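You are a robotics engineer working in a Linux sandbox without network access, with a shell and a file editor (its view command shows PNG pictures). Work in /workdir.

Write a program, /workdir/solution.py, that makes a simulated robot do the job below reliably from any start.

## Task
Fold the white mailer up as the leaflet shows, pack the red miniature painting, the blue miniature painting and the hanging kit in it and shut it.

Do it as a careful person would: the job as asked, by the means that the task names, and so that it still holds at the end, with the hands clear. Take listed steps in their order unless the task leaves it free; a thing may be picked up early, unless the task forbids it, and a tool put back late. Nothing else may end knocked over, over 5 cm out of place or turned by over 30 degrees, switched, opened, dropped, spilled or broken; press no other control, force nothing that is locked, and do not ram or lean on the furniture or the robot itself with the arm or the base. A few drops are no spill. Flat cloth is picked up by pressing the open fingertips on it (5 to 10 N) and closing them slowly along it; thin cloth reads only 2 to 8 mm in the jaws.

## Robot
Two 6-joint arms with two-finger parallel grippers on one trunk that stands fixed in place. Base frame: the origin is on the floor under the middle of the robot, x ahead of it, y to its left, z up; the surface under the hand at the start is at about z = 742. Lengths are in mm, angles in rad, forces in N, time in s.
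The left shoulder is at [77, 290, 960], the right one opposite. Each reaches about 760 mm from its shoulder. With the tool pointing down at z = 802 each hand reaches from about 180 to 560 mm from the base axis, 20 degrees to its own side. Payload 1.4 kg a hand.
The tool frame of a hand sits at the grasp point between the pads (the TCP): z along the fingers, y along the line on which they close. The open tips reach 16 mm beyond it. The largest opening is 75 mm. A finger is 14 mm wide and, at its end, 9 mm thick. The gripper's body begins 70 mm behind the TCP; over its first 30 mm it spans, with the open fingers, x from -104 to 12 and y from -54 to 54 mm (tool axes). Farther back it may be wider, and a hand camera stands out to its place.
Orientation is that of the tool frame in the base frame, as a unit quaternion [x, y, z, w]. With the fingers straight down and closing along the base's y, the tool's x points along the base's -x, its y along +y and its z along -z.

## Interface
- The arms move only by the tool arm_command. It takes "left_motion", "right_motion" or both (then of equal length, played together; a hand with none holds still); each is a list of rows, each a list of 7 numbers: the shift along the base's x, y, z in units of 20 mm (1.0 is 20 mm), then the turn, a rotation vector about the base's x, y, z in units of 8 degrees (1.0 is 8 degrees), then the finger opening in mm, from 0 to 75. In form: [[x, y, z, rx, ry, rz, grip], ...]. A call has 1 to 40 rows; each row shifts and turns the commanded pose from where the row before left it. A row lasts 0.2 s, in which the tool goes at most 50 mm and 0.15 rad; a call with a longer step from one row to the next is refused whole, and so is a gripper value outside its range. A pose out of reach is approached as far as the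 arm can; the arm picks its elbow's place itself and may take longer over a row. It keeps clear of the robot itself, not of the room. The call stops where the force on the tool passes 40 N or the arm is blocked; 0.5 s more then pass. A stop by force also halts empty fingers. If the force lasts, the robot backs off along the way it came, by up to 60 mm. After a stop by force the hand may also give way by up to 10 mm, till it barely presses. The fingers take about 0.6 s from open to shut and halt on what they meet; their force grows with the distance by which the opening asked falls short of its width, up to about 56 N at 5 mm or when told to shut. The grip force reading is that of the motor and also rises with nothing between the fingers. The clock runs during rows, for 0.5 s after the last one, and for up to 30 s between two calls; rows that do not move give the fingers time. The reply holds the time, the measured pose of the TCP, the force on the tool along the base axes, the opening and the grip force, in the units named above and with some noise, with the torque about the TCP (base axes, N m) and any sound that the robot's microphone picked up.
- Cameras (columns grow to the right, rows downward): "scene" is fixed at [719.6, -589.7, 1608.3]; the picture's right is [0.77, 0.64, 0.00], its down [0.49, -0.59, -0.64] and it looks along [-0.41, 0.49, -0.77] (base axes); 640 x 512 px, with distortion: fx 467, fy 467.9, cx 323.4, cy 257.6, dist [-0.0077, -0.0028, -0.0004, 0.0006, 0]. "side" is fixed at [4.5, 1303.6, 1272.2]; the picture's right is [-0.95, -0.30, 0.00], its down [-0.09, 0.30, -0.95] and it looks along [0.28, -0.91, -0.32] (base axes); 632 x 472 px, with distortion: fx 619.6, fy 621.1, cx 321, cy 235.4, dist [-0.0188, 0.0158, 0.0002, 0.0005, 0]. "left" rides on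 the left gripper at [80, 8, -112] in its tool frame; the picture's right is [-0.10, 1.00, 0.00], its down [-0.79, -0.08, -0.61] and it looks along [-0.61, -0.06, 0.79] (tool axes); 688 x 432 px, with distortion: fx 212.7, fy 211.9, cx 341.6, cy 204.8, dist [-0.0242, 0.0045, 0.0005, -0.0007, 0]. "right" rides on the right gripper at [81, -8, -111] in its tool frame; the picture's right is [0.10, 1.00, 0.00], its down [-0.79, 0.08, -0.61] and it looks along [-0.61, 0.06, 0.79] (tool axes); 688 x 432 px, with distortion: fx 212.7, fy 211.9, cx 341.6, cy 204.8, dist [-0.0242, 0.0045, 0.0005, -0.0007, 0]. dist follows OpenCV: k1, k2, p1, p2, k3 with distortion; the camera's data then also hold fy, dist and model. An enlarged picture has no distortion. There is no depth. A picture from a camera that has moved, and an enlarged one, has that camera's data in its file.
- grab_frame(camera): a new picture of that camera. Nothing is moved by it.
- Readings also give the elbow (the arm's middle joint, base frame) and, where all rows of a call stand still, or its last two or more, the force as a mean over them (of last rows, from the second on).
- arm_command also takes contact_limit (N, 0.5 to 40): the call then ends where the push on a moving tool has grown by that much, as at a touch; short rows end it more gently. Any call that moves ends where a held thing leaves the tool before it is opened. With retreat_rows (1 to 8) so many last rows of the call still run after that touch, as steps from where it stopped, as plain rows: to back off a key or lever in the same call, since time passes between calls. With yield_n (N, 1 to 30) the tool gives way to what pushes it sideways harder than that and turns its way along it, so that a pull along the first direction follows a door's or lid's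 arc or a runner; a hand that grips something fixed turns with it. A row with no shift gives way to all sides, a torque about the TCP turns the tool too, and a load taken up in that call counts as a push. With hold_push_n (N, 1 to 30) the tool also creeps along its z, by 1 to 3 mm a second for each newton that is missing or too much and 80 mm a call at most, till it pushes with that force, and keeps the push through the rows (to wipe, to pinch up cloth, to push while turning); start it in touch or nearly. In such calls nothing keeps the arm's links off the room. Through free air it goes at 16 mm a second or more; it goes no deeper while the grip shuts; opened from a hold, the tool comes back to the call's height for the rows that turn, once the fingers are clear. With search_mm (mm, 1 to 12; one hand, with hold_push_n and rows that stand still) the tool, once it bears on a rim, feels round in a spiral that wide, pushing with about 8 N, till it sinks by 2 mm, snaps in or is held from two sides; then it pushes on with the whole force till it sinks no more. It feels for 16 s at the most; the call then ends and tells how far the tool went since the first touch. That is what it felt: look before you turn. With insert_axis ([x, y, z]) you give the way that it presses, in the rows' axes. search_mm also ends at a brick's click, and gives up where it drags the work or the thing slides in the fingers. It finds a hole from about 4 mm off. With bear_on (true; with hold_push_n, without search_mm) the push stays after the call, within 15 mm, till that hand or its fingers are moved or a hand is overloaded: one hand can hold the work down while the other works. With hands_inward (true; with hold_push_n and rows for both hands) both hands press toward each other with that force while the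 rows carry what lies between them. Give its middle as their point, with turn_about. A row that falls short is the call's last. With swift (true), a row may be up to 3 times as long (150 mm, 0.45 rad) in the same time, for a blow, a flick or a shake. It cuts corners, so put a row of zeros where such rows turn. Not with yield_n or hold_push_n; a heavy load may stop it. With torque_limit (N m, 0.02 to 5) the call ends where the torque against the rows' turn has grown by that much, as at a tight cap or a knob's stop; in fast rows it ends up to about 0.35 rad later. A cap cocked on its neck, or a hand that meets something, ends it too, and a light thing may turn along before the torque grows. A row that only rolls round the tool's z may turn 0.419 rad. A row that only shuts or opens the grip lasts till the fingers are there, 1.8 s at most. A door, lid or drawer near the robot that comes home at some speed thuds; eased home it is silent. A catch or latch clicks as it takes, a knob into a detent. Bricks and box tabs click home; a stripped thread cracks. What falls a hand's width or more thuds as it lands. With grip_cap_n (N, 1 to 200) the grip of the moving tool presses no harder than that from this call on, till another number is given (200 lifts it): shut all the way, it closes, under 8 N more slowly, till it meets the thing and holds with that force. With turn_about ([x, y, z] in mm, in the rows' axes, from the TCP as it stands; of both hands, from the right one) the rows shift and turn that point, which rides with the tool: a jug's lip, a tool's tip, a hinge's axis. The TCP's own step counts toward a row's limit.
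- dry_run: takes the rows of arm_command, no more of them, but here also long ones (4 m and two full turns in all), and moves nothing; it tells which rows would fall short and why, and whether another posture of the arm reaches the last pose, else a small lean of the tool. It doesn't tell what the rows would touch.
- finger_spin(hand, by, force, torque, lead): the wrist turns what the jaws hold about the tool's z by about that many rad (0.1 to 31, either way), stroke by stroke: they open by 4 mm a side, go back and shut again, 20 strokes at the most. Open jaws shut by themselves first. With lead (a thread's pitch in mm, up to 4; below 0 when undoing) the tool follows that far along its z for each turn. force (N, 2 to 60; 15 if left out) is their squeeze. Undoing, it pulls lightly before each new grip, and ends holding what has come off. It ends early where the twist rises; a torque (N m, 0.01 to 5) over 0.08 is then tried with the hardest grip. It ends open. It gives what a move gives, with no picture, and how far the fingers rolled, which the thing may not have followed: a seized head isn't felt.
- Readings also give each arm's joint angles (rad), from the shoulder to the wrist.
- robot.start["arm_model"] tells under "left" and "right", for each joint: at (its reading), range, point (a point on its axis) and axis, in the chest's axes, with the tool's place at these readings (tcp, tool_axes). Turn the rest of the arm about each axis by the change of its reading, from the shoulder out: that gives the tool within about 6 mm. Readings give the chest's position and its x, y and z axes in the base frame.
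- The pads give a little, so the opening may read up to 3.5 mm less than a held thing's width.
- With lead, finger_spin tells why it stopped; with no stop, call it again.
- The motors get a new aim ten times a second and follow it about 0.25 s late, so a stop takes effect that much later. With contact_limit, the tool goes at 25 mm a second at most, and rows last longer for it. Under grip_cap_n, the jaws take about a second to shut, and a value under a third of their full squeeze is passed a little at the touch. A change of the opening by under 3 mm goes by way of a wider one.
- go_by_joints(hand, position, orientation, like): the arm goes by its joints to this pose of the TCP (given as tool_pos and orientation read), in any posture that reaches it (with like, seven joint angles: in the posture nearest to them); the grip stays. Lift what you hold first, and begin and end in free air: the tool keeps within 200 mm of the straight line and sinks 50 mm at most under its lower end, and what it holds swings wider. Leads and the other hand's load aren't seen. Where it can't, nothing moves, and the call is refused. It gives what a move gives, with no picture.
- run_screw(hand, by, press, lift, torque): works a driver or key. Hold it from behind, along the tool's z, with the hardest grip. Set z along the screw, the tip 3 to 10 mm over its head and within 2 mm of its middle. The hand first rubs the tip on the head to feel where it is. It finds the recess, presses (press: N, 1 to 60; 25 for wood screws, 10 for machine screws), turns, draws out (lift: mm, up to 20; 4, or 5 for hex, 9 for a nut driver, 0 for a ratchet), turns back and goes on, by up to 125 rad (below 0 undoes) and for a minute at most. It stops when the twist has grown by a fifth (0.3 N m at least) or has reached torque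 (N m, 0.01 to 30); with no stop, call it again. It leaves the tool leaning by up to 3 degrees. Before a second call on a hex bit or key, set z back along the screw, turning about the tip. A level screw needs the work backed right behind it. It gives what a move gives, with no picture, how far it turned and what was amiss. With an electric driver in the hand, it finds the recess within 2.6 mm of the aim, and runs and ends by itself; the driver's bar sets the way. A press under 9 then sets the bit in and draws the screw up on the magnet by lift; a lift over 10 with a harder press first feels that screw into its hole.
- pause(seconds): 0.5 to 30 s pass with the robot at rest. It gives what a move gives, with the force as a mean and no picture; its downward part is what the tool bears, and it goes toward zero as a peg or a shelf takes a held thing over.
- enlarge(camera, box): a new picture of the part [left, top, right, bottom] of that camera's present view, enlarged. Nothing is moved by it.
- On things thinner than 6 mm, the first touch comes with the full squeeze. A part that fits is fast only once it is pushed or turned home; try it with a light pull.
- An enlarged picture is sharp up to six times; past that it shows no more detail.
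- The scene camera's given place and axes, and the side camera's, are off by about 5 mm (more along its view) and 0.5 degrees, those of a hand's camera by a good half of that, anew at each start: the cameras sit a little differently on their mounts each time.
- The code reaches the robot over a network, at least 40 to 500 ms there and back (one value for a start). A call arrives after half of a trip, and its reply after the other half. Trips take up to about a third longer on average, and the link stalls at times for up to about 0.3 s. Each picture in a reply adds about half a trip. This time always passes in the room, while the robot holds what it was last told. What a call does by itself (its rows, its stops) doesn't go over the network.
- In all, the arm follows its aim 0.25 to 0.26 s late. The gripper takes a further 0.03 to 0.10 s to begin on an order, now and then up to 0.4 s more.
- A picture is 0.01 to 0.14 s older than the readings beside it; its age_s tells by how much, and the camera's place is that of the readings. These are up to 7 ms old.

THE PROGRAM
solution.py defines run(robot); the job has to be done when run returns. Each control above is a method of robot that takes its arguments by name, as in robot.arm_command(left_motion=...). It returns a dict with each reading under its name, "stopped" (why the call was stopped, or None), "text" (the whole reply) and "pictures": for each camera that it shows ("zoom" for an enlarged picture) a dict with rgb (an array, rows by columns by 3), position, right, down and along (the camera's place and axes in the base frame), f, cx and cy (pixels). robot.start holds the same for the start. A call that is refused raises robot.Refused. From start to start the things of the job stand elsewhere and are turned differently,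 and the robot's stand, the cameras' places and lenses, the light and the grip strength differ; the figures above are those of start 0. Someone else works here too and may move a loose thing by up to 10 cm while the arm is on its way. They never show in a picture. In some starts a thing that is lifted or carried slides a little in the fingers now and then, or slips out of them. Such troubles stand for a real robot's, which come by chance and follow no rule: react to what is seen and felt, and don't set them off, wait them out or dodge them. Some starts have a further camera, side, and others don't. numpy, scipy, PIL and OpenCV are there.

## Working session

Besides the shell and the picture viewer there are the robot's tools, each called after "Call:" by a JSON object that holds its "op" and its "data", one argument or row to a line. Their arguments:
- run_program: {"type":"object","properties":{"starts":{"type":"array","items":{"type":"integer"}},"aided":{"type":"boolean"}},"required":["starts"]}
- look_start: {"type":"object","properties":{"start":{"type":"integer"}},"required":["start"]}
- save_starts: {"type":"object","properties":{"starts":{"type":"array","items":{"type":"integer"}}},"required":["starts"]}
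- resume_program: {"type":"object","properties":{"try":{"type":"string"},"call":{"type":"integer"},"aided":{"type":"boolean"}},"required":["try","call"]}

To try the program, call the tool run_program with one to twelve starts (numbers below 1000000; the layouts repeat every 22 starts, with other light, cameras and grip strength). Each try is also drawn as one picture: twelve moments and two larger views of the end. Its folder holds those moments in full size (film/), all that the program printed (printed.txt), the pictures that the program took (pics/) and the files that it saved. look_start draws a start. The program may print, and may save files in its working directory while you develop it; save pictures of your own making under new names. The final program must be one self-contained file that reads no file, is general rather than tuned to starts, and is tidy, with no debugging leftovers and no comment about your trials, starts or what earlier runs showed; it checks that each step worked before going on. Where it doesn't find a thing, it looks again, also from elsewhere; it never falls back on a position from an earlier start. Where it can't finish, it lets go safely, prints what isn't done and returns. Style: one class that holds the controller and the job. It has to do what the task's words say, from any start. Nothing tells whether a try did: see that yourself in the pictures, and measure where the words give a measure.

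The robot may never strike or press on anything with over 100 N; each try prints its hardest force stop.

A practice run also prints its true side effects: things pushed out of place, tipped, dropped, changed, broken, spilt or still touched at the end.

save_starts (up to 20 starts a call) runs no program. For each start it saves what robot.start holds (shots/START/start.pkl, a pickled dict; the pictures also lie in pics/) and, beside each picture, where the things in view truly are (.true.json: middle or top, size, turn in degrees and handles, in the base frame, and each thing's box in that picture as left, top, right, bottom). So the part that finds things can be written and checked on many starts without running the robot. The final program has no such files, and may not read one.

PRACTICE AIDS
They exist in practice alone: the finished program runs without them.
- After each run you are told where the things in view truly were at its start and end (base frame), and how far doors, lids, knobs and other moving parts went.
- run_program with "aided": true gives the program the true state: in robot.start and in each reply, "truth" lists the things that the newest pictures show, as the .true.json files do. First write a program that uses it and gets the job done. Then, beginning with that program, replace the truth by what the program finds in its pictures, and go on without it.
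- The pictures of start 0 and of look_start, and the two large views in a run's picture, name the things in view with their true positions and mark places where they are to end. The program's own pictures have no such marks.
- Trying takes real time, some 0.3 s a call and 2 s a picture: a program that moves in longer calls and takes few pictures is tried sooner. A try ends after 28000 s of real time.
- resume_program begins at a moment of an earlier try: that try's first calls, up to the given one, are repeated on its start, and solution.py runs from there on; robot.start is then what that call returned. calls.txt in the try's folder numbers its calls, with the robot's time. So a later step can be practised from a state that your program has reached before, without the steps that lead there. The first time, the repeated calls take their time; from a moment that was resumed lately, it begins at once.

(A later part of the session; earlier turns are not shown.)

View /tmp/v.png

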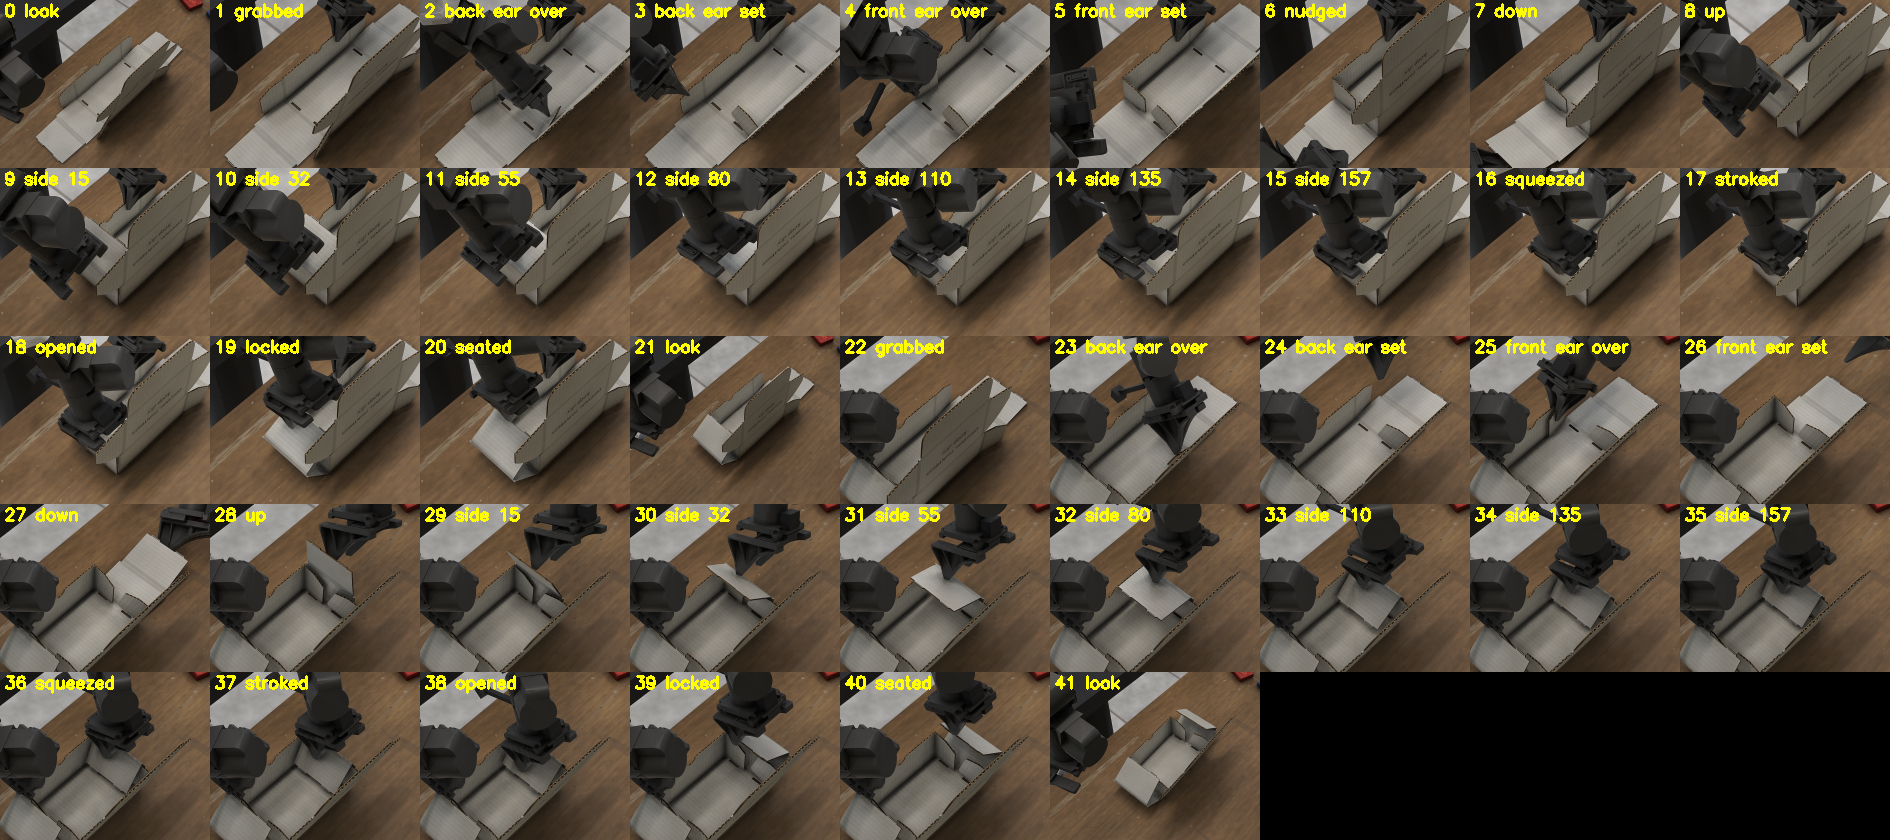

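```bash
cd /workdir; ls; wc -l src/*.py dev/*.py; cat src/a_head.py
```

```text
dev
pics
runs
shots
solution.py
src
start0
summ.py
v
w
   127 src/a_head.py
   268 src/b_ctl.py
   198 src/c_eye.py
    34 src/d_cal.py
   366 src/e_fold.py
    74 src/e_goods.py
    65 dev/card.py
    46 dev/col.py
    22 dev/dp.py
    46 dev/dry.py
    43 dev/geo.py
    79 dev/h.py
    93 dev/lib.py
     3 dev/mk.py
    13 dev/outl.py
    41 dev/pl.py
    18 dev/rect.py
    94 dev/rig.py
  1067 dev/sol.py
     8 dev/t1.py
    14 dev/t10.py
     9 dev/t11.py
    20 dev/t12.py
    33 dev/t13.py
    11 dev/t14.py
    16 dev/t15.py
    27 dev/t16.py
    17 dev/t17.py
    12 dev/t18.py
    13 dev/t19.py
    13 dev/t2.py
    20 dev/t20.py
    15 dev/t21.py
     4 dev/t22.py
    14 dev/t23.py
    16 dev/t24.py
    16 dev/t25.py
    16 dev/t26.py
    27 dev/t3.py
    14 dev/t4.py
    17 dev/t5.py
    28 dev/t6.py
    19 dev/t7.py
    14 dev/t8.py
    17 dev/t9.py
    22 dev/view.py
  3149 total
"""Folds the white mailer, packs the two paintings and the hanging kit into it and shuts it.

Room frame: x to the robot's right, y ahead of it, z up from the table (mm, degrees).
Mailer frame: origin under the middle of its floor, x to its right wall, y to its back wall.
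"""
import itertools
import re
from collections import namedtuple

import cv2
import numpy as np
from scipy.ndimage import map_coordinates
from scipy.signal import fftconvolve
from scipy.spatial.distance import cdist
from scipy.spatial.transform import Rotation


def rot(vector):
    return cv2.Rodrigues(np.array(vector, float))[0]


def unrot(matrix):
    return Rotation.from_matrix(matrix[:3, :3]).as_rotvec()


def spin(axis, degrees):
    return rot(np.eye(3)['xyz'.index(axis)] * np.radians(degrees))


def pose(turn, place):
    matrix = np.eye(4)
    matrix[:3, :3], matrix[:3, 3] = turn, place
    return matrix


def flat(x, y, heading=0.0):
    """A pose on the table."""
    return pose(spin('z', heading), (x, y, 0))


def up(height):
    return pose(np.eye(3), (0, 0, height))


def unflat(matrix):
    return np.array([matrix[0, 3], matrix[1, 3], np.degrees(np.arctan2(matrix[1, 0], matrix[0, 0]))])


def carry(matrix, points):
    return np.asarray(points, float) @ matrix[:3, :3].T + matrix[:3, 3]


def polar(radius, degrees):
    return radius * np.array([np.cos(np.radians(degrees)), np.sin(np.radians(degrees))])


def wrap(degrees, period=360):
    return (degrees + period / 2) % period - period / 2


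def refine(misses, guess, rounds, soft):
    """Least squares that heeds misses beyond `soft` less and less. Gives the fit, its misses and its weight matrix."""
    guess = np.array(guess, float)
    for _ in range(rounds):
        now = misses(guess)
        heed = 1 / np.sqrt(1 + (now / soft) ** 2)
        slopes = np.array([(misses(guess + 0.01 * unit) - now) * 100 * heed for unit in np.eye(len(guess))])
        weight = slopes @ slopes.T + 1e-6 * np.eye(len(guess))
        guess -= np.linalg.solve(weight, slopes @ (now * heed))
    return guess, misses(guess), weight


def mirrored(half):
    return half + [(-x, y) for x, y in half[::-1] if x]


inv = np.linalg.inv
norm = np.linalg.norm

HANDS = ('left', 'right')
SIGN = {'left': -1, 'right': 1}
OTHER = {'left': 'right', 'right': 'left'}
ROOM = pose(spin('z', -90), (0, 0, 742))  # the room frame in the robot's base frame
JOINTS = [0, 1, 3, 4, 5, 6]
SPRINGS = np.array([80, 80, 80, 10, 10, 10])  # stiffness of the joints, N m per rad
FRICTION = np.radians([.15, .35, .22, .25, .23, .2])  # the lag that their friction causes
DOWN = np.array([[0., -1, 0], [-1, 0, 0], [0, 0, -1]])  # fingers down, camera toward the robot
TIP = 16.0  # from the TCP to the fingertips
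PAD = 8.4  # thickness of a fingertip
CARD = 2.8
WALL = 73.0

# The blank, panel by panel: parent, a point of the crease, its axis, outline when flat.
PANELS = {
    'floor': (None, (0, 0), (1, 0), mirrored([(93.5, -56.5), (93.5, 56.5)])),
    'front': ('floor', (0, -56.5), (-1, 0), mirrored(
        [(0, -118.6), (5.4, -120), (9.6, -124), (11.1, -129.6), (90.3, -129.6), (90.3, -56.5)])),
    'back': ('floor', (0, 56.5), (1, 0), mirrored([(90.3, 56.5), (90.3, 130.2)])),
    'lid': ('back', (0, 130), (1, 0), mirrored([(82.6, 130), (82.6, 240.5)])),
    'flap': ('lid', (0, 240.5), (1, 0), mirrored(
        [(77.3, 240.5), (77.3, 286.3), (76, 293), (71.3, 300.7), (64, 305.6), (55, 307.3)]))}
SIDE_PANELS = {
    'front ear': ('front', 90, [(90, -127.5), (117.5, -125.8), (142.2, -111.8), (142.2, -64.2), (138.3, -60.3),
                                (90, -60.3)]),
    'back ear': ('back', 90, [(90, 60.3), (138.3, 60.3), (142.2, 64.2), (142.2, 111.8), (117.5, 125.8), (90, 127.5)]),
    'outer': ('floor', 93.5, [(93.5, -58), (166.5, -58), (166.5, 58), (93.5, 58)]),
    'top': ('outer', 166.5, [(166.5, -53.7), (173, -53.7), (173, 53.7), (166.5, 53.7)]),
    'inner': ('top', 173, [(173, -53.5), (244, -50.7), (244, -41), (247, -38.5), (247, -21), (244, -18.5),
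                           (244, 18.5), (247, 21), (247, 38.5), (244, 41), (244, 50.7), (173, 53.5)]),
    'wing': ('lid', 82.6, [(82.6, 132.8), (92.7, 134.3), (105, 139), (113, 144), (121, 150.6), (135, 164.8),
                           (146, 179.6), (145.8, 210.8), (82.6, 233.6)])}
PANELS.update({
    f'{hand} {name}': (f'{hand} {parent}' if parent in SIDE_PANELS else parent, (SIGN[hand] * crease, 0),
                       (0, -SIGN[hand]), [(SIGN[hand] * x, y) for x, y in outline][::SIGN[hand]])
    for hand in HANDS for name, (parent, crease, outline) in SIDE_PANELS.items()})
LID_PANELS = ['lid', 'flap', 'left wing', 'right wing']

# A stop on a hand's way: pose, opening, the force to push with, and where that force acts
# (how far across the jaws, and how far behind the fingertips).
Stop = namedtuple('Stop', 'pose opening push across behind', defaults=(None, (0, 0, 0), 0.0, 0.0))

# What is packed, in this order: size, and colour (hue, its spread, least saturation).
GOODS = {'red miniature painting': ((75, 52, 16), (0, 16, 110)),
         'blue miniature painting': ((75, 52, 16), (217, 25, 80)),
         'hanging kit': ((70, 44, 16), (50, 10, 130))}
```

```bash
cd /workdir; cat src/b_ctl.py
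```

```text
class Packer:
    """The controller of both arms, their eyes, and the job."""

    def __init__(self, robot):
        self.robot = robot
        self.reading = {key: value for key, value in robot.start.items() if key != 'pictures'}
        self.chain = {hand: self.read_chain(robot.start, hand) for hand in HANDS}
        self.errors = {hand: np.zeros(24) for hand in HANDS}
        self.command = {hand: self.read_pose(hand) for hand in HANDS}
        self.grip = {hand: min(75.0, self.reading[f'{hand}_width']) for hand in HANDS}
        self.droop = {hand: np.zeros(6) for hand in HANDS}
        self.adrift = set()  # hands whose call ended early, so that their commanded pose is known only roughly
        self.box = None  # the mailer's pose
        self.bend = dict.fromkeys(PANELS, 0.0)  # the angle of each panel's crease
        self.goods = {}

    # ------------------------------------------------------------ kinematics

    @staticmethod
    def read_chain(start, hand):
        model = start['arm_model'][hand]
        chest = inv(ROOM) @ pose(np.eye(3), start['chest position'])
        axes = np.array(model['axis'], float)[JOINTS] @ chest[:3, :3].T
        tool = pose(Rotation.from_matrix(np.array(model['tool_axes']).T).as_matrix(), model['tcp'])
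        return {'at': np.array(model['at'])[JOINTS], 'range': np.array(model['range'])[JOINTS],
                'points': carry(chest, np.array(model['point'])[JOINTS]),
                'axes': axes / norm(axes, axis=1)[:, None], 'tool': chest @ tool}

    def forward(self, hand, joints):
        """The tool's pose, the joints' axes and a point on each, as the motors have them."""
        chain, link, axes, points = self.chain[hand], np.eye(4), [], []
        for axis, point, angle in zip(chain['axes'], chain['points'], joints - chain['at']):
            axes.append(link[:3, :3] @ axis)
            points.append(carry(link, point))
            turn = rot(axis * angle)
            link = link @ pose(turn, point - turn @ point)
        return link @ chain['tool'], np.array(axes), np.array(points)

    def inverse(self, hand, goal, joints=None):
        """Joint angles for a pose, and the miss that is left."""
        limits = self.chain[hand]['range']
        joints = np.array([0.5, 0.5, 1.4, 1.0, 1.55, 0.5]) if joints is None else joints.copy()
        for _ in range(60):
            tool, axes, points = self.forward(hand, joints)
            miss = np.r_[goal[:3, 3] - tool[:3, 3], 200 * unrot(goal[:3, :3] @ tool[:3, :3].T)]
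            if norm(miss) < 0.05:
                break
            jacobian = np.vstack([np.cross(axes, tool[:3, 3] - points).T, 200 * axes.T])
            step = np.linalg.solve(jacobian.T @ jacobian + 25 * np.eye(6), jacobian.T @ miss)
            before = joints
            joints = np.clip(joints + step * min(1, 0.4 / np.abs(step).max()), limits[:, 0] + .06, limits[:, 1] - .06)
            if np.abs(joints - before).max() < 1e-4:
                break
        return joints, norm(miss)

    def true_pose(self, hand, joints, errors=None):
        """The tool's pose with the joints' offsets, their sag and the shoulder's misplacement."""
        errors = self.errors[hand] if errors is None else errors
        tool, axes, points = self.forward(hand, joints)
        order = np.arange(6)[:, None]
        levers = (carry(tool, (-44, 0, -110)) - points + (order < 3) * (points[3] - points)
                  + (order < 2) * 1.3 * (points[2] - points))
        load = (axes * np.cross(levers, (0, 0, -1))).sum(1) / 100
        turn, middle = rot(np.radians(errors[12:15])), np.array([0, 400, 0])
        shoulder = pose(turn, middle - turn @ middle + errors[15:18])
        return shoulder @ self.forward(hand, joints + np.radians(errors[:6] + errors[6:12] * load))[0]

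    def read_pose(self, hand):
        turn = Rotation.from_quat(self.reading[f'{hand}_orientation']).as_matrix()
        return inv(ROOM) @ pose(turn, self.reading[f'{hand}_tool_pos'])

    def read_joints(self, hand):
        return self.inverse(hand, self.read_pose(hand), np.array(self.reading[f'{hand}_joint angles'])[JOINTS])[0]

    def where(self, hand):
        return self.true_pose(hand, self.read_joints(hand))

    def motor_joints(self, hand, goal):
        """The readings at which the tool truly is at the goal, or as near as it gets, and the miss."""
        joints, asked = None, goal
        for _ in range(3):
            joints, miss = self.inverse(hand, asked, joints)
            asked = goal @ inv(self.true_pose(hand, joints)) @ self.forward(hand, joints)[0]
        return joints, miss

    def wind_up(self, hand, joints, push, across, behind):
        """How far beyond their angles the soft joints must be sent for a fingertip to push with a force."""
        tool, axes, points = self.forward(hand, joints)
        return np.cross(axes, carry(tool, (0, -SIGN[hand] * across, TIP - behind)) - points) @ push / 1000 / SPRINGS

    def order_pose(self, hand, joints):
        limits = self.chain[hand]['range']
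        return self.forward(hand, np.clip(joints, limits[:, 0] + .06, limits[:, 1] - .06))[0]

    @staticmethod
    def aim(hand, place, lean=0.0, pitch=0.0, roll=0.0, across=0.0, back=0.0):
        """A tool pose, written for the right hand and mirrored for the left.

        The fingertips point inward by lean and ahead by pitch; roll turns the camera outward. The point that
        comes to the place lies level with the tips, `across` from the middle of the jaws (outward at roll 0)
        and `back` toward the camera.
        """
        turn = spin('y', lean) @ spin('x', pitch) @ spin('z', roll) @ DOWN
        goal = pose(turn, np.array(place, float) - turn @ (back, -across, TIP))
        return goal if hand == 'right' else np.diag([-1., 1, 1, 1]) @ goal @ np.diag([1., -1, 1, 1])

    @staticmethod
    def finger_points(opening, spacing=9):
        points = []
        for z in np.arange(TIP, -67, -spacing):
            slope = np.interp(-z, (-16, 15, 37, 49), (-6, -35, -59, -98))
            thick = np.interp(-z, (-16, 55), (PAD, 21))
            points += [(x, side * (opening / 2 + depth), z) for side in (-1, 1) for depth in (0, thick)
                       for x in np.linspace(slope, 6, int((6 - slope) / spacing) + 2)]
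        return np.array(points)

    def hull(self, hand, goal, opening):
        """The arm at a pose as parts made of balls (middles, radius); None if it is out of reach."""
        joints, miss = self.inverse(hand, goal)
        if miss > 1:
            return None
        _, axes, points = self.forward(hand, joints)

        def block(low, high):
            return carry(goal, list(itertools.product(*(np.linspace(a, b, int((b - a) / 15) + 2)
                                                        for a, b in zip(low, high)))))

        return {'fingers': (carry(goal, self.finger_points(opening)), 0),
                'body': (block((-101, -51, -97), (9, 51, -73)), 4),
                'camera': (block((76, -17, -134), (100, 17, -110)), 4),
                'bracket': (carry(goal, np.linspace((-20, 0, -150), (80, 0, -135), 8)), 10),
                'motor': (carry(goal, np.linspace((-44, 0, -110), (-44, 0, -200), 7)), 32),
                'wrist': (np.r_[np.linspace(points[4] - 20 * axes[4], points[4], 3),
                                np.linspace(points[3] - 20 * axes[3], points[3] + 20 * axes[3], 4)], 35),
                'forearm': (np.linspace(points[2], points[3], 12), 30)}

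    @staticmethod
    def gap(one, other):
        """The distance between two hulls."""
        return min(cdist(a, b).min() - r - s for a, r in one.values() for b, s in other.values())

    @staticmethod
    def trunk_gap(hull):
        low, high = np.array([-400, -110, 98]), np.array([400, 145, 131])
        return min(norm(np.maximum(0, np.maximum(low - points, points - high)), axis=1).min() - radius
                   for part, (points, radius) in hull.items() if part != 'forearm')

    def margin(self, hand, goal, opening=0):
        """How much room an arm has at a pose: to the trunk, to the table and to its joints' ends."""
        hull = self.hull(hand, goal, opening)
        if hull is None:
            return -99.0
        joints, (low, high) = self.inverse(hand, goal)[0], self.chain[hand]['range'].T
        return min(self.trunk_gap(hull) - 18, 3 * np.degrees(np.minimum(joints - low, high - joints).min() - .06),
                   *(points[:, 2].min() - radius for part, (points, radius) in hull.items() if part != 'fingers'))

    # ------------------------------------------------------------ motion

    def call(self, control, **arguments):
        reply = getattr(self.robot, control)(**arguments)
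        self.reading.update({key: value for key, value in reply.items() if key != 'pictures'})
        return reply

    def rows(self, hand, stops, step, turn):
        """The rows that lead through the stops, each with the number of its stop."""
        rows, here, grip = [], self.command[hand], self.grip[hand]
        for number, (goal, opening) in enumerate(stops):
            grip = grip if opening is None else opening
            shift = ROOM[:3, :3] @ (goal[:3, 3] - here[:3, 3])
            twist = ROOM[:3, :3] @ unrot(goal[:3, :3] @ here[:3, :3].T)
            count = int(max(1, np.ceil(norm(shift) / step), np.ceil(norm(twist) / turn)))
            row = [*(shift / count / 20).tolist(), *(np.degrees(twist) / count / 8).tolist(), float(grip)]
            rows += [(row, number)] * count
            here = goal
        return rows

    def play(self, stops, step=30, turn=0.13, **options):
        """Takes the motors through their stops; False if the call ended early.

        Card that leaves the jaws ends a call too, and then the hands go on to the stops that are left.
        """
        rows = {hand: self.rows(hand, path, step, turn) for hand, path in stops.items()}
        count = max(map(len, rows.values()))
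        rows = {hand: part + [([0.0] * 6 + part[-1][0][6:], part[-1][1])] * (count - len(part))
                for hand, part in rows.items()}
        for first in range(0, count, 40):
            motions = {f'{hand}_motion': [row for row, _ in part[first:first + 40]] for hand, part in rows.items()}
            reply = self.call('arm_command', **motions, **options)
            short = re.search(r'\(row (\d+):[^)]*short by', reply['text'])
            ended = short or re.search(r'row (\d+)', reply['stopped'] or '')
            done = min(count, first + (int(ended[1]) if ended else 40))
            for hand, part in rows.items():
                for row, _ in part[first:done]:
                    twist, shift = np.radians(row[3:6]) * 8 @ ROOM[:3, :3], 20 * np.array(row[:3]) @ ROOM[:3, :3]
                    self.command[hand] = pose(rot(twist) @ self.command[hand][:3, :3], self.command[hand][:3, 3] + shift)
                    self.grip[hand] = row[6]
                if reply['stopped']:
                    self.command[hand] = self.read_pose(hand)
            if short or reply['stopped']:
                self.adrift |= set(stops)
                return 'left the tool' in (reply['stopped'] or '') and self.play(
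                    {hand: path[rows[hand][done - 1][1]:] for hand, path in stops.items()}, step, turn, **options)
        return True

    def move(self, paths, frame=np.eye(4), settle=0, slack=30, **options):
        """Moves hands through true poses, given in the frame. A stop is a pose or a Stop."""
        stops, wanted, sent = {}, {}, {}
        for hand, path in paths.items():
            stops[hand], before = [], self.read_joints(hand)
            for stop in path if isinstance(path, list) else [path]:
                stop = Stop(*stop) if isinstance(stop, tuple) else Stop(stop)
                wanted[hand], miss = self.motor_joints(hand, frame @ stop.pose)
                if miss > slack:
                    raise RuntimeError(f'a place is out of reach of the {hand} hand')
                sent[hand] = (wanted[hand] + self.lag(hand, wanted[hand] - before)
                              + self.wind_up(hand, wanted[hand], frame[:3, :3] @ stop.push, stop.across, stop.behind))
                stops[hand].append((self.order_pose(hand, sent[hand]), stop.opening))
                before = wanted[hand]
        arrived = self.play(stops, **options)
        for _ in range(settle):
            late = [hand for hand in paths
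                    if norm((self.forward(hand, wanted[hand])[0] - self.read_pose(hand))[:3, 3]) > 1.2]
            if not late or not arrived:
                break
            for hand in late:
                sent[hand] += wanted[hand] - self.read_joints(hand)
            arrived = self.play({hand: [(self.order_pose(hand, sent[hand]), None)] for hand in late})
        return arrived

    def travel(self, goals, frame=np.eye(4), **options):
        """Takes free hands straight to their goals, each wrist turning the way that its joints allow."""
        paths = {}
        for hand, stop in goals.items():
            expected = self.order_pose(hand, self.read_joints(hand) + self.droop[hand])
            if hand in self.adrift or norm((expected - self.command[hand])[:3, 3]) > 8:
                self.anchor(hand)
            stop = Stop(*stop) if isinstance(stop, tuple) else Stop(stop)
            here, goal = self.where(hand), frame @ stop.pose
            start, end = self.read_joints(hand), self.motor_joints(hand, goal)[0]
            shares = np.linspace(0, 1, int(np.abs(end - start).max() / 0.8) + 2)[1:]
            paths[hand] = [Stop(pose(self.true_pose(hand, start + share * (end - start))[:3, :3],
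                                     here[:3, 3] + share * (goal - here)[:3, 3]), stop.opening) for share in shares]
        return self.move(paths, step=45, turn=0.14, **options)

    def lag(self, hand, travel):
        """By how much the joints, held back by friction and weight, end short of their orders."""
        return self.droop[hand] + FRICTION * np.tanh(travel / 0.004)

    def anchor(self, hand):
        """Orders a free hand to its own place in absolute terms, so that its commanded pose is known exactly."""
        goal = self.order_pose(hand, self.read_joints(hand) + self.droop[hand])
        place = ROOM @ goal
        self.call('go_by_joints', hand=hand, position=place[:3, 3].tolist(),
                  orientation=Rotation.from_matrix(place[:3, :3]).as_quat().tolist(),
                  like=self.reading[f'{hand}_joint angles'])
        self.command[hand] = goal
        self.adrift -= {hand}

    def shift(self, offsets, opening=None, **options):
        """Moves hands by offsets in the room, from where they were last sent."""
        return self.play({hand: [(pose(np.eye(3), offset) @ self.command[hand], opening)]
                          for hand, offset in offsets.items()}, **options)

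    def jaws(self, hand, opening, force=200):
        """Opens or shuts the jaws and tells how wide they then are."""
        self.play({hand: [(self.command[hand], opening)] * 2}, grip_cap_n=force)
        return self.reading[f'{hand}_width']
```

```bash
cd /workdir; cat src/e_fold.py
```

```text
    # ------------------------------------------------------------ folding

    @staticmethod
    def sided(hand, x, y, heading=0.0):
        """A frame on the table, written for the right hand and mirrored for the left."""
        return flat(SIGN[hand] * x, y, SIGN[hand] * heading)

    def press(self, hand, goal, frame, push, opening=None, across=0.0):
        """Comes down on a pose from just above it, then builds up a downward push without sliding."""
        self.move({hand: (up(12) @ goal, opening)}, frame, settle=2)
        self.move({hand: [up(-6) @ goal] * 3}, frame, step=7)
        self.move({hand: Stop(goal, None, (0, 0, -push), across)}, frame, step=8)

    def standing(self, hand, point, lean, pitch, roll):
        """The pose at which shut fingertips stand on a point of the mailer's upper face."""
        x, y, _ = carry(self.box, (*point, 0))
        goal = self.aim(hand, (SIGN[hand] * x, y, CARD), lean, pitch, roll)
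        return up(np.abs(goal[2, :2]) @ (6, PAD)) @ goal

    def hold(self, hand, goal, push=18):
        """Pins the mailer to the table."""
        self.travel({hand: (pose(np.eye(3), (0, 0, 40)) @ goal @ up(-60), 0)})
        self.press(hand, goal, np.eye(4), push)

    def unhold(self, hand, goal):
        self.move({hand: [goal, up(12) @ goal, up(40) @ goal @ up(-70)]})

    def card(self, bend, names=PANELS):
        """Panels at the given angles as a hull."""
        poses, parts = self.panel_poses({**self.bend, **bend}), {}
        for name in names:
            rim = self.rim(name, 8)[0]
            rings = [rim.mean(0) + share * (rim[::skip] - rim.mean(0)) for share, skip in ((1, 1), (.7, 2), (.35, 4))]
            parts[name] = carry(self.box @ poses[name], np.concatenate(rings)), CARD / 2
        return parts

    @staticmethod
    def on_side(outer, rolled, along, off):
        """(x, z) of a point on the right side's inner wall, `off` from its outer face."""
        whole = outer + rolled
        return (np.array([93.5, CARD / 2]) + polar(73, outer) + polar(6.5, outer + rolled / 2)
                + polar(along, whole) + polar(off, whole - 90))

    def finger(self, hand, place, push, lean, pitch, roll):
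        """A stop with the inner edge of the shut fingertips at (x, z), pushing with a force in that plane."""
        across = -PAD * np.sign(np.cos(np.radians(roll)))
        return Stop(self.aim(hand, (place[0], 0, place[1]), lean, pitch, roll, across), 0,
                    (SIGN[hand] * push[0], 0, push[1]), across)

    def behind(self, hand, angle, normal, axial, *stance):
        """A stop with the fingers behind the edge of a wall whose crease is the frame's y axis."""
        place = polar(WALL, angle) + polar(CARD / 2, angle - 90) + (0, CARD / 2) - polar(18, max(90, angle))
        return self.finger(hand, place, polar(normal, angle + 90) - polar(axial, angle), *stance)

    def flick(self, hand, frame, edge, path, force, *stance):
        """Bends a flat panel up by pressing the fingers against its edge and lifting it by friction."""
        def at(place, push=(0, 0), lean=-3):
            return self.finger(hand, place, push, lean, *stance)

        self.move({hand: [at((edge + 8, 40)), at((edge + 8, 8))]}, frame, settle=1)
        self.move({hand: at((edge + 8, -4))}, frame, step=5)
        self.move({hand: [at((edge, -1), (-force - 2, -4)), at((edge, -1), (-force, -4))]}, frame, step=12)
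        self.move({hand: [at((edge, 10), (-force, 0))] + [at(*stop) for stop in path]}, frame, step=6)

    def on_front(self, hand, lean, pitch, roll, radius=42, tilt=0, push=(0, 0)):
        """A stop with the front wall between the jaws and the floor tilted up about its back crease."""
        x, z = polar(113, tilt) + polar(radius, 90 - lean)
        goal = flat(0, 56.5, -90 * SIGN[hand]) @ self.aim(hand, (x, 0, z), lean, pitch, roll)
        return Stop(goal, None, (0, -push[0], push[1]))

    def behind_back(self, angle, lean, normal, axial):
        """A stop with the left fingertips behind the back wall, just below the lid's crease."""
        stop = self.finger('left', polar(62, angle) + polar(CARD / 2, angle - 90) + (0, CARD / 2),
                           polar(normal, angle + 90) - polar(axial, angle), lean, 10, 0)
        frame = flat(0, 56.5, -90)
        return stop._replace(pose=frame @ stop.pose, push=frame[:3, :3] @ stop.push)

    def plan_front(self):
        """Chooses which hand lifts the front wall, and how both hands stand for it."""
        swept = [self.card({'front': angle}, ('front', 'left front ear', 'right front ear')) for angle in (60, 90, 120)]
        lifts, plans = [], []
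        for hand, pitch, roll, side in itertools.product(HANDS, (-8, -20, 5, 20), (0, 180), (1, -1)):
            frames = [self.box @ flat(side * x, -56.5, -90 * SIGN[hand]) for x in (-26, 60)]
            poses = [frames[stage] @ self.finger(hand, place, (0, 0), lean, pitch, roll).pose for stage, place, lean in
                     ((0, (81, 5), -3), (0, (25, 55), 5), (1, (85, 10), 8), (1, (-38, 48), 15))]
            room = min(30, *(self.margin(hand, goal) for goal in poses)) - abs(pitch + 5) / 5
            lifts.append((room, hand, frames, (pitch, roll), side, poses[1::2]))
        for room, hand, frames, stance, side, poses in sorted(lifts, key=lambda lift: -lift[0])[:6]:
            lifters = [self.hull(hand, goal, 0) for goal in poses]
            for lean, pitch, roll in itertools.product((55, 40, 20), (0, 25, -20), (0, 45)):
                goal = self.standing(OTHER[hand], (-42 * side, 22), lean, pitch, roll)
                holder = self.hull(OTHER[hand], goal, 0)
                if all(lifters) and holder:
                    gaps = [(self.gap(holder, lifter) - 45) / 2 for lifter in lifters]
                    gaps += [2 * self.gap(holder, card) for card in swept]
                    plans.append((min(room, self.margin(OTHER[hand], goal), *gaps), hand, frames, stance, goal))
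        return max(plans, key=lambda plan: plan[0])

    def raise_front(self):
        """Lifts the front wall off the table and creases it, so that the mailer can be held by it."""
        room, hand, frames, stance, holder = self.plan_front()

        def at(x, z, lean):
            return self.finger(hand, (x, z), (0, 0), lean, *stance)

        self.note('plan', room, hand, stance)
        self.hold(OTHER[hand], holder, 24)
        self.travel({hand: at(WALL + 8, 60, -3)}, frames[0])
        self.flick(hand, frames[0], WALL, [(polar(WALL, angle), polar(normal, angle + 90) - polar(6, angle), lean)
                                           for angle, normal, lean in ((25, 1.7, 0), (52, 2.7, 5))], 6.5, *stance)
        self.note('flicked')
        self.move({hand: [at(66, 38, 5), at(85, 25, 8)]}, frames[0], step=15)
        self.move({hand: [at(85, 25, 8), at(82, 8, 8)]}, frames[1], step=20)
        self.move({hand: [self.behind(hand, *stop, *stance) for stop in (
            (22, 0, 3, 8), (45, 2.4, 3, 10), (70, 3.4, 1, 12), (95, 5, 1, 15), (108, 6, 2, 15))]}, frames[1], step=12)
        self.note('stroked')
        self.move({hand: [self.behind(hand, 85, 2, 0, 15, *stance), self.behind(hand, 50, 0, 0, 12, *stance),
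                          at(60, 110, 8)]}, frames[1], step=20)
        self.unhold(OTHER[hand], holder)
        self.travel({hand: (self.rest_pose(hand), 75) for hand in HANDS})
        self.bend['front'] = 55

    def route(self, goal):
        """Poses of the mailer on its way to a goal: it first slides there, then turns."""
        start = unflat(self.box)
        count, turn = int(norm(goal[:2] - start[:2]) / 40) + 1, wrap(goal[2] - start[2])
        slide = np.linspace(start, (*goal[:2], start[2]), count + 1)
        return [flat(*place) for place in np.r_[slide, np.linspace(slide[-1], slide[-1] + (0, 0, turn),
                                                                   int(abs(turn) / 6) + 2)[1:]]]

    def pinch_front(self, hand, pitch, roll):
        lean = np.clip(88 - self.bend['front'], 0, 30)
        self.travel({hand: (self.on_front(hand, lean, pitch, roll, 115).pose, 55)}, self.box)
        self.move({hand: self.on_front(hand, lean, pitch, roll)}, self.box, settle=1)
        return 1 < self.jaws(hand, 0) < 6

    def pull(self, hand, pitch, roll, route, lean):
        """Takes the mailer along a route by its front wall, lifted a little."""
        grip = self.on_front(hand, lean, pitch, roll).pose
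        self.move({hand: [up(8) @ place @ grip for place in route + route[-1:]] + [route[-1] @ grip]}, step=25, turn=.1)
        self.box = route[-1]

    def release_front(self, hand, pitch, roll, lean):
        self.jaws(hand, 45)
        self.move({hand: self.on_front(hand, lean, pitch, roll, 115)}, self.box)

    def drag(self, goal, last, hands=HANDS[::-1]):
        """Brings the mailer to a goal in as many grips as it takes, and keeps the last grip."""
        for _ in range(5):
            route, lean = self.route(np.array(goal, float)), np.clip(88 - self.bend['front'], 0, 20)

            def length(stance):
                return len(list(itertools.takewhile(lambda place: min(
                    self.margin(stance[0], place @ self.on_front(stance[0], lean, *stance[1:], radius).pose, 45)
                    for radius in (42, 115)) > 8, route)))

            stances = [last] + list(itertools.product(hands, (0, 15, -15, 30), (180, 0)))
            stance = last if length(last) == len(route) else max(stances, key=length)
            self.note('drag', stance, length(stance), len(route))
            if self.pinch_front(*stance):
                self.pull(*stance, route[:length(stance)], lean)
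                if stance == last and length(last) == len(route):
                    return
            self.release_front(*stance, lean)
            self.travel({stance[0]: self.rest_pose(stance[0])})
            self.look()
        raise RuntimeError('the mailer could not be turned')

    def fold_back(self):
        """The right hand holds the front wall throughout; the lid points to the left."""
        crease = self.box @ flat(0, 56.5, -90)

        def tilted(tilt, lean, normal=0):
            return self.on_front('right', lean, 30, 0, 42, tilt, polar(normal, tilt + 90))

        def left(x, z, lean, pitch=0):
            return self.aim('left', (x, 0, z), lean, pitch, 0, PAD)

        self.travel({'left': (left(60, 80, 48), 0)}, crease)
        self.press('left', left(32, 4, 52), crease, 15)
        self.move({'right': [tilted(30, 0, 1.5), tilted(60, -5, 2.5), tilted(85, -12, 4), tilted(100, -16, 4.5)]},
                  self.box, step=15, turn=.08)
        self.note('rolled')
        self.move({'right': [tilted(80, -8, 2), tilted(50, 0)]}, self.box, step=20, turn=.1)
        self.move({'left': [left(32, 8, 52), left(130, 45, 52), left(270, 60, 58, 10), left(280, 20, 58, 10)]},
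                  crease, step=40)
        self.move({'right': [tilted(25, 0), tilted(0, 0), tilted(0, -5, -4)]}, self.box, step=20, turn=.1)
        self.note('down')
        self.move({'left': left(110, 20, 60, 10)}, crease, step=40)
        for *stop, lean, against in ((45, 60, 0, 0, -5, 0), (70, 58, 2, 1.5, -5, 1), (92, 50, 5, 3, -3, 3),
                                     (115, 40, 6, 3, 20, 2), (140, 30, 7, 2, 48, 0), (168, 25, 10, 0, 55, 0)):
            self.move({'left': self.behind_back(*stop),
                       'right': self.on_front('right', lean, 30, 0, push=(-against, -5))}, self.box, step=15, turn=.08)
        self.note('over')
        self.call('pause', seconds=30)
        self.move({'left': [self.behind_back(*stop) for stop in ((140, 30, 3, 0), (110, 42, 1, 0), (80, 50, 0, 0))]
                   + [flat(0, 56.5, -90) @ left(45, 20, 50, 10)]}, self.box)
        self.note('back set')

    def fold_front(self):
        """The left fingertips stand on the table behind the back wall, so that the mailer cannot slide."""
        self.press('left', self.aim('left', (16, 0, 0), 50, 10, 0, PAD), self.box @ flat(0, 56.5, -90), 12)
        self.move({'right': [self.on_front('right', lean, 30, 0, push=(0, -push))
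                             for lean, push in ((20, 3), (-22, 6), (10, 2))]}, self.box, step=15, turn=.1)
        self.release_front('right', 30, 0, 10)
        self.note('free')
        crease = self.box @ flat(25, -56.5, -90)
        self.move({'right': [(self.aim('right', (75, 0, z), 5, 15), 0) for z in (95, 40)]}, crease)
        for stop in ((60, 0, 0, 5), (78, 2.5, 2, 3), (97, 5, 3.5, 5), (120, 6, 3, 12), (145, 7, 2, 18), (168, 8.5, 1, 20)):
            self.move({'right': self.behind('right', *stop, 15, 0)}, crease, step=12, turn=.08)
        self.note('over')
        self.call('pause', seconds=30)
        self.move({'right': [self.behind('right', *stop, 15, 0) for stop in ((140, 3, 0, 18), (110, 1, 0, 12), (80, 0, 0, 5))]
                   + [self.aim('right', (30, 0, 120), 5, 15)]}, crease)
        self.note('front set')
        self.move({'left': [self.box @ flat(0, 56.5, -90) @ self.aim('left', (x, 0, z), 50, 10, 0, PAD)
                            for x, z in ((16, 0), (30, 15), (120, 80))]})
        self.travel({hand: (self.rest_pose(hand), 75) for hand in HANDS})

    def touch(self, hand, point, normal, push, lean, pitch=0.0, roll=0.0):
        """A stop with the shut fingertips on a face with this normal, pushing into it; written for the right hand."""
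        axes = self.aim('right', (0, 0, 0), lean, pitch, roll)[:3, :2]
        middle = point + axes @ (np.clip(3 * normal @ axes, -1, 1) * (6, PAD))
        return Stop(self.aim(hand, middle, lean, pitch, roll), 0, -push * normal * (SIGN[hand], 1, 1))

    def on_panel(self, hand, name, bend, x, y, off, push, *stance):
        """A stop on a panel's outer face, at a point of the flat blank; written for the right hand."""
        bend = {**self.bend, **{key.replace(hand, 'right'): self.bend[key] for key in PANELS if hand in key}, **bend}
        motion = self.panel_poses(bend)[name]
        return self.touch(hand, carry(motion, (x, y, -CARD / 2 - off)), -motion[:3, 2], push, *stance)

    def on_wall(self, hand, angle):
        """The pose for holding the front wall, leaning at this angle, near the hand's own end of it."""
        return self.box @ pose(spin('x', 90 - angle), (0, -56.5, CARD / 2)) @ self.aim(hand, (50, 0, 50), 42, 0, 90)

    def grab_front(self, hand):
        """Takes hold of the front wall, stands it upright and presses the mailer to the table by it."""
        goal = self.on_wall(hand, self.bend['front'])
        self.travel({hand: (up(60) @ goal, 60)})
        self.move({hand: goal}, settle=2)
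        self.jaws(hand, 0)
        self.move({hand: [Stop(self.on_wall(hand, angle), None, (0, 0, -8)) for angle in (self.bend['front'], 90)]}, step=8)
        self.bend['front'] = 90

    def let_go(self, hand):
        goal = self.on_wall(hand, 90)
        self.move({hand: [goal, (goal, 50), (goal, 50), (goal, 50), up(70) @ goal]})

    def fold_back_ear(self, hand):
        """Swings the ear round by pushing low on it and a little upward, so that its wall hardly gives."""
        steps = ((self.bend[f'{hand} back ear'], 12, 54, 0, 5), (10, 14, 51, 12, 0), (30, 20, 48, 27, -15),
                 (60, 26, 35, 37, -20), (90, 26, 22, 43, -5), (120, 22, 14, 42, 0), (145, 20, 13, 44, 0), (160, 20, 13, 45, 0))

        def at(step, off=0, force=1):
            angle, height, *stance = steps[step]
            stop = self.on_panel(hand, 'right back ear', {'right back ear': angle}, 131, 56.5 + height, off,
                                 force * (0.8 + angle / 75), *stance)
            return stop._replace(push=stop.push + (0, 0, force * np.interp(angle, (0, 30, 90, 140), (0, 1, 1, 0))))

        first = at(0, 13, 0).pose
        self.travel({hand: (up(25) @ first @ up(-80), 0)}, self.box)
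        self.move({hand: first}, self.box, settle=1)
        self.move({hand: [at(step) for step in range(len(steps))]}, self.box, step=12, turn=.1)
        self.note('back ear over')
        self.call('pause', seconds=3)
        self.move({hand: [at(6, 0, .5), at(5, 0, 0), at(4, 6, 0), at(4, 14, 0).pose @ up(-90)]}, self.box, step=15)
        self.note('back ear set')

    def fold_front_ear(self, hand):
        """Swings the ear round with the far finger of the open jaws, then squeezes it against its wall."""
        def at(angle, force, off=0, height=35):
            x, y = (90, -56.5) + polar(40, angle) + polar(CARD / 2 + off, angle - 90)
            push = polar(force, angle + 90)
            across = 37.5 + PAD * (1 + np.cos(np.radians(angle))) / 2
            goal = self.aim(hand, (x, y, height), 45, 0, 90, across, -6 * np.sin(np.radians(angle)))
            return Stop(goal, 75, (SIGN[hand] * push[0], push[1], 0), across)

        start = self.bend[f'{hand} front ear']
        self.travel({hand: at(start, 0, 18, 110)}, self.box)
        self.move({hand: at(start, 0, 18)}, self.box, settle=1)
        self.move({hand: [at(*stop) for stop in ((start, 0), (35, 1.4), (70, 2.2), (100, 2.6), (130, 3))]}, self.box, step=12)
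        self.move({hand: [(self.aim(hand, (x, -55, 35), 45, 0, 90), opening)
                          for x, opening in ((58, 60), (55, 40), (55, 20))]}, self.box, step=8)
        self.jaws(hand, 0, 15)
        self.note('front ear over')
        self.move({hand: [(self.aim(hand, (55, -55, z), 45, 0, 90), 75) for z in (35, 35, 35, 35, 110)]
                   + [self.aim(hand, (200, -30, 120), 45, 0, 45)]}, self.box, grip_cap_n=200)
        self.note('front ear set')

    def nudge_back(self, hand):
        """Draws the back wall upright by its lid's wing."""
        def at(angle, off=0, push=0, x=122):
            return self.on_panel(hand, 'right wing', {'back': angle}, x, 196, off, push, 50, 8, 0)

        start = self.bend['back']
        self.travel({hand: at(start, 25, 0, 185)}, self.box)
        self.move({hand: [at(start, 25), at(start), at(85, 0, .5), at(94, 0, .7)]}, self.box, step=15)
        self.move({hand: [at(80)]}, self.box, step=5)
        self.move({hand: [at(80, 5), at(80, 5, 0, 190)]}, self.box, step=20)
        self.note('nudged')

    def roll_side(self, hand):
        """Scoops the side strip up while the other hand tips the mailer, and rolls it over the ears."""
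        def on(outer, rolled, along, lean, opening=0, force=0, drag=0):
            across, whole = -opening / 2 - np.interp(rolled, (70, 110), (PAD, 0)), outer + rolled
            (x, z), push = self.on_side(outer, rolled, along, CARD / 2), polar(force, whole + 90) + polar(drag, whole)
            return Stop(self.aim(hand, (x, -8, z), lean, 22, 0, across), opening, (SIGN[hand] * push[0], 0, push[1]), across)

        edge, grip = self.box @ self.sided(hand, -93.5, 0), self.on_wall(OTHER[hand], 90)
        self.travel({hand: on(18, 0, 110, 50)}, self.box)
        self.move({OTHER[hand]: [grip, up(1) @ edge @ pose(spin('y', -10 * SIGN[hand]), (0, 0, 0)) @ inv(edge) @ grip]},
                  turn=.06)
        self.move({hand: [on(7, 0, 95, 55), on(9, 0, 42, 55)]}, self.box, step=20)
        self.move({OTHER[hand]: [grip, Stop(grip, None, (0, 0, -8))]}, turn=.06, step=10)
        self.note('down')
        self.move({hand: [on(*stop) for stop in ((22, 0, 40, 52, 0, 1.8), (38, 0, 36, 45, 0, 1, -.5), (58, 0, 30, 35, 20, 1.4, -1),
                                                 (76, 0, 26, 28, 45, 1.8, -1), (88, 0, 24, 22, 55, 2))]}, self.box, step=12, turn=.08)
        self.note('up')
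        for stop in ((90, 15, 24, 22, 55, 7, -3), (90, 32, 24, 20, 55, 12, -4), (90, 55, 26, 12, 55, 9), (90, 80, 28, 4, 55, 8, 2),
                     (90, 110, 30, 0, 55, 10, 3), (90, 135, 33, 0, 52, 8, 3), (90, 157, 36, 0, 38, 5, 2)):
            self.move({hand: on(*stop)}, self.box, step=10, turn=.08)
            self.note(f'side {stop[1]}')

    def lock_side(self, hand):
        """Squeezes the rolled wall until its tabs are over their slots, then strokes them down into them."""
        def at(z):
            return self.aim(hand, (90.5, -8, z), 0, 22)

        self.move({hand: [(at(38), 28), (at(38), 18)]}, self.box, step=5)
        width = self.jaws(hand, 0)
        self.note('squeezed')
        self.jaws(hand, width - 0.2)
        self.note('eased', self.reading[f'{hand}_width'], self.reading[f'{hand}_finger_force'])
        self.move({hand: [at(36), Stop(at(22), None, (0, 0, -10))]}, self.box, step=4)
        self.note('stroked')
        self.move({hand: [(at(22), width + 3.5), at(22), at(22), (at(22), 40), at(22), at(22)]}, self.box, step=8)
        self.note('opened')
        self.note('felt', self.jaws(hand, 0, 6))
        self.move({hand: [(at(22), 40), at(22), at(22), at(100)]}, self.box, grip_cap_n=200)
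        self.note('locked')

    def seat_side(self, hand):
        goal = self.aim(hand, (90, -12, 77), 0, 25)
        self.move({hand: [(up(20) @ goal, 0)] * 4 + [goal]}, self.box, step=10)
        self.move({hand: Stop(goal, None, (0, 0, -28))}, self.box, step=10)
        self.call('pause', seconds=4)
        self.move({hand: [goal, up(25) @ goal]}, self.box, step=15)
        self.note('seated')

    def fold_end(self, hand):
        """Folds the ears and the double wall at one end, while the other hand holds the front wall."""
        self.grab_front(OTHER[hand])
        self.note('grabbed')
        self.fold_back_ear(hand)
        self.fold_front_ear(hand)
        if hand == 'right':
            self.bend['back'] = 70
            self.nudge_back(hand)
        self.mark(f'{hand} ears')
        self.roll_side(hand)
        self.mark(f'{hand} rolled')
        self.lock_side(hand)
        self.seat_side(hand)
        self.let_go(OTHER[hand])
        self.travel({hand: (self.rest_pose(hand), 75) for hand in HANDS})
```

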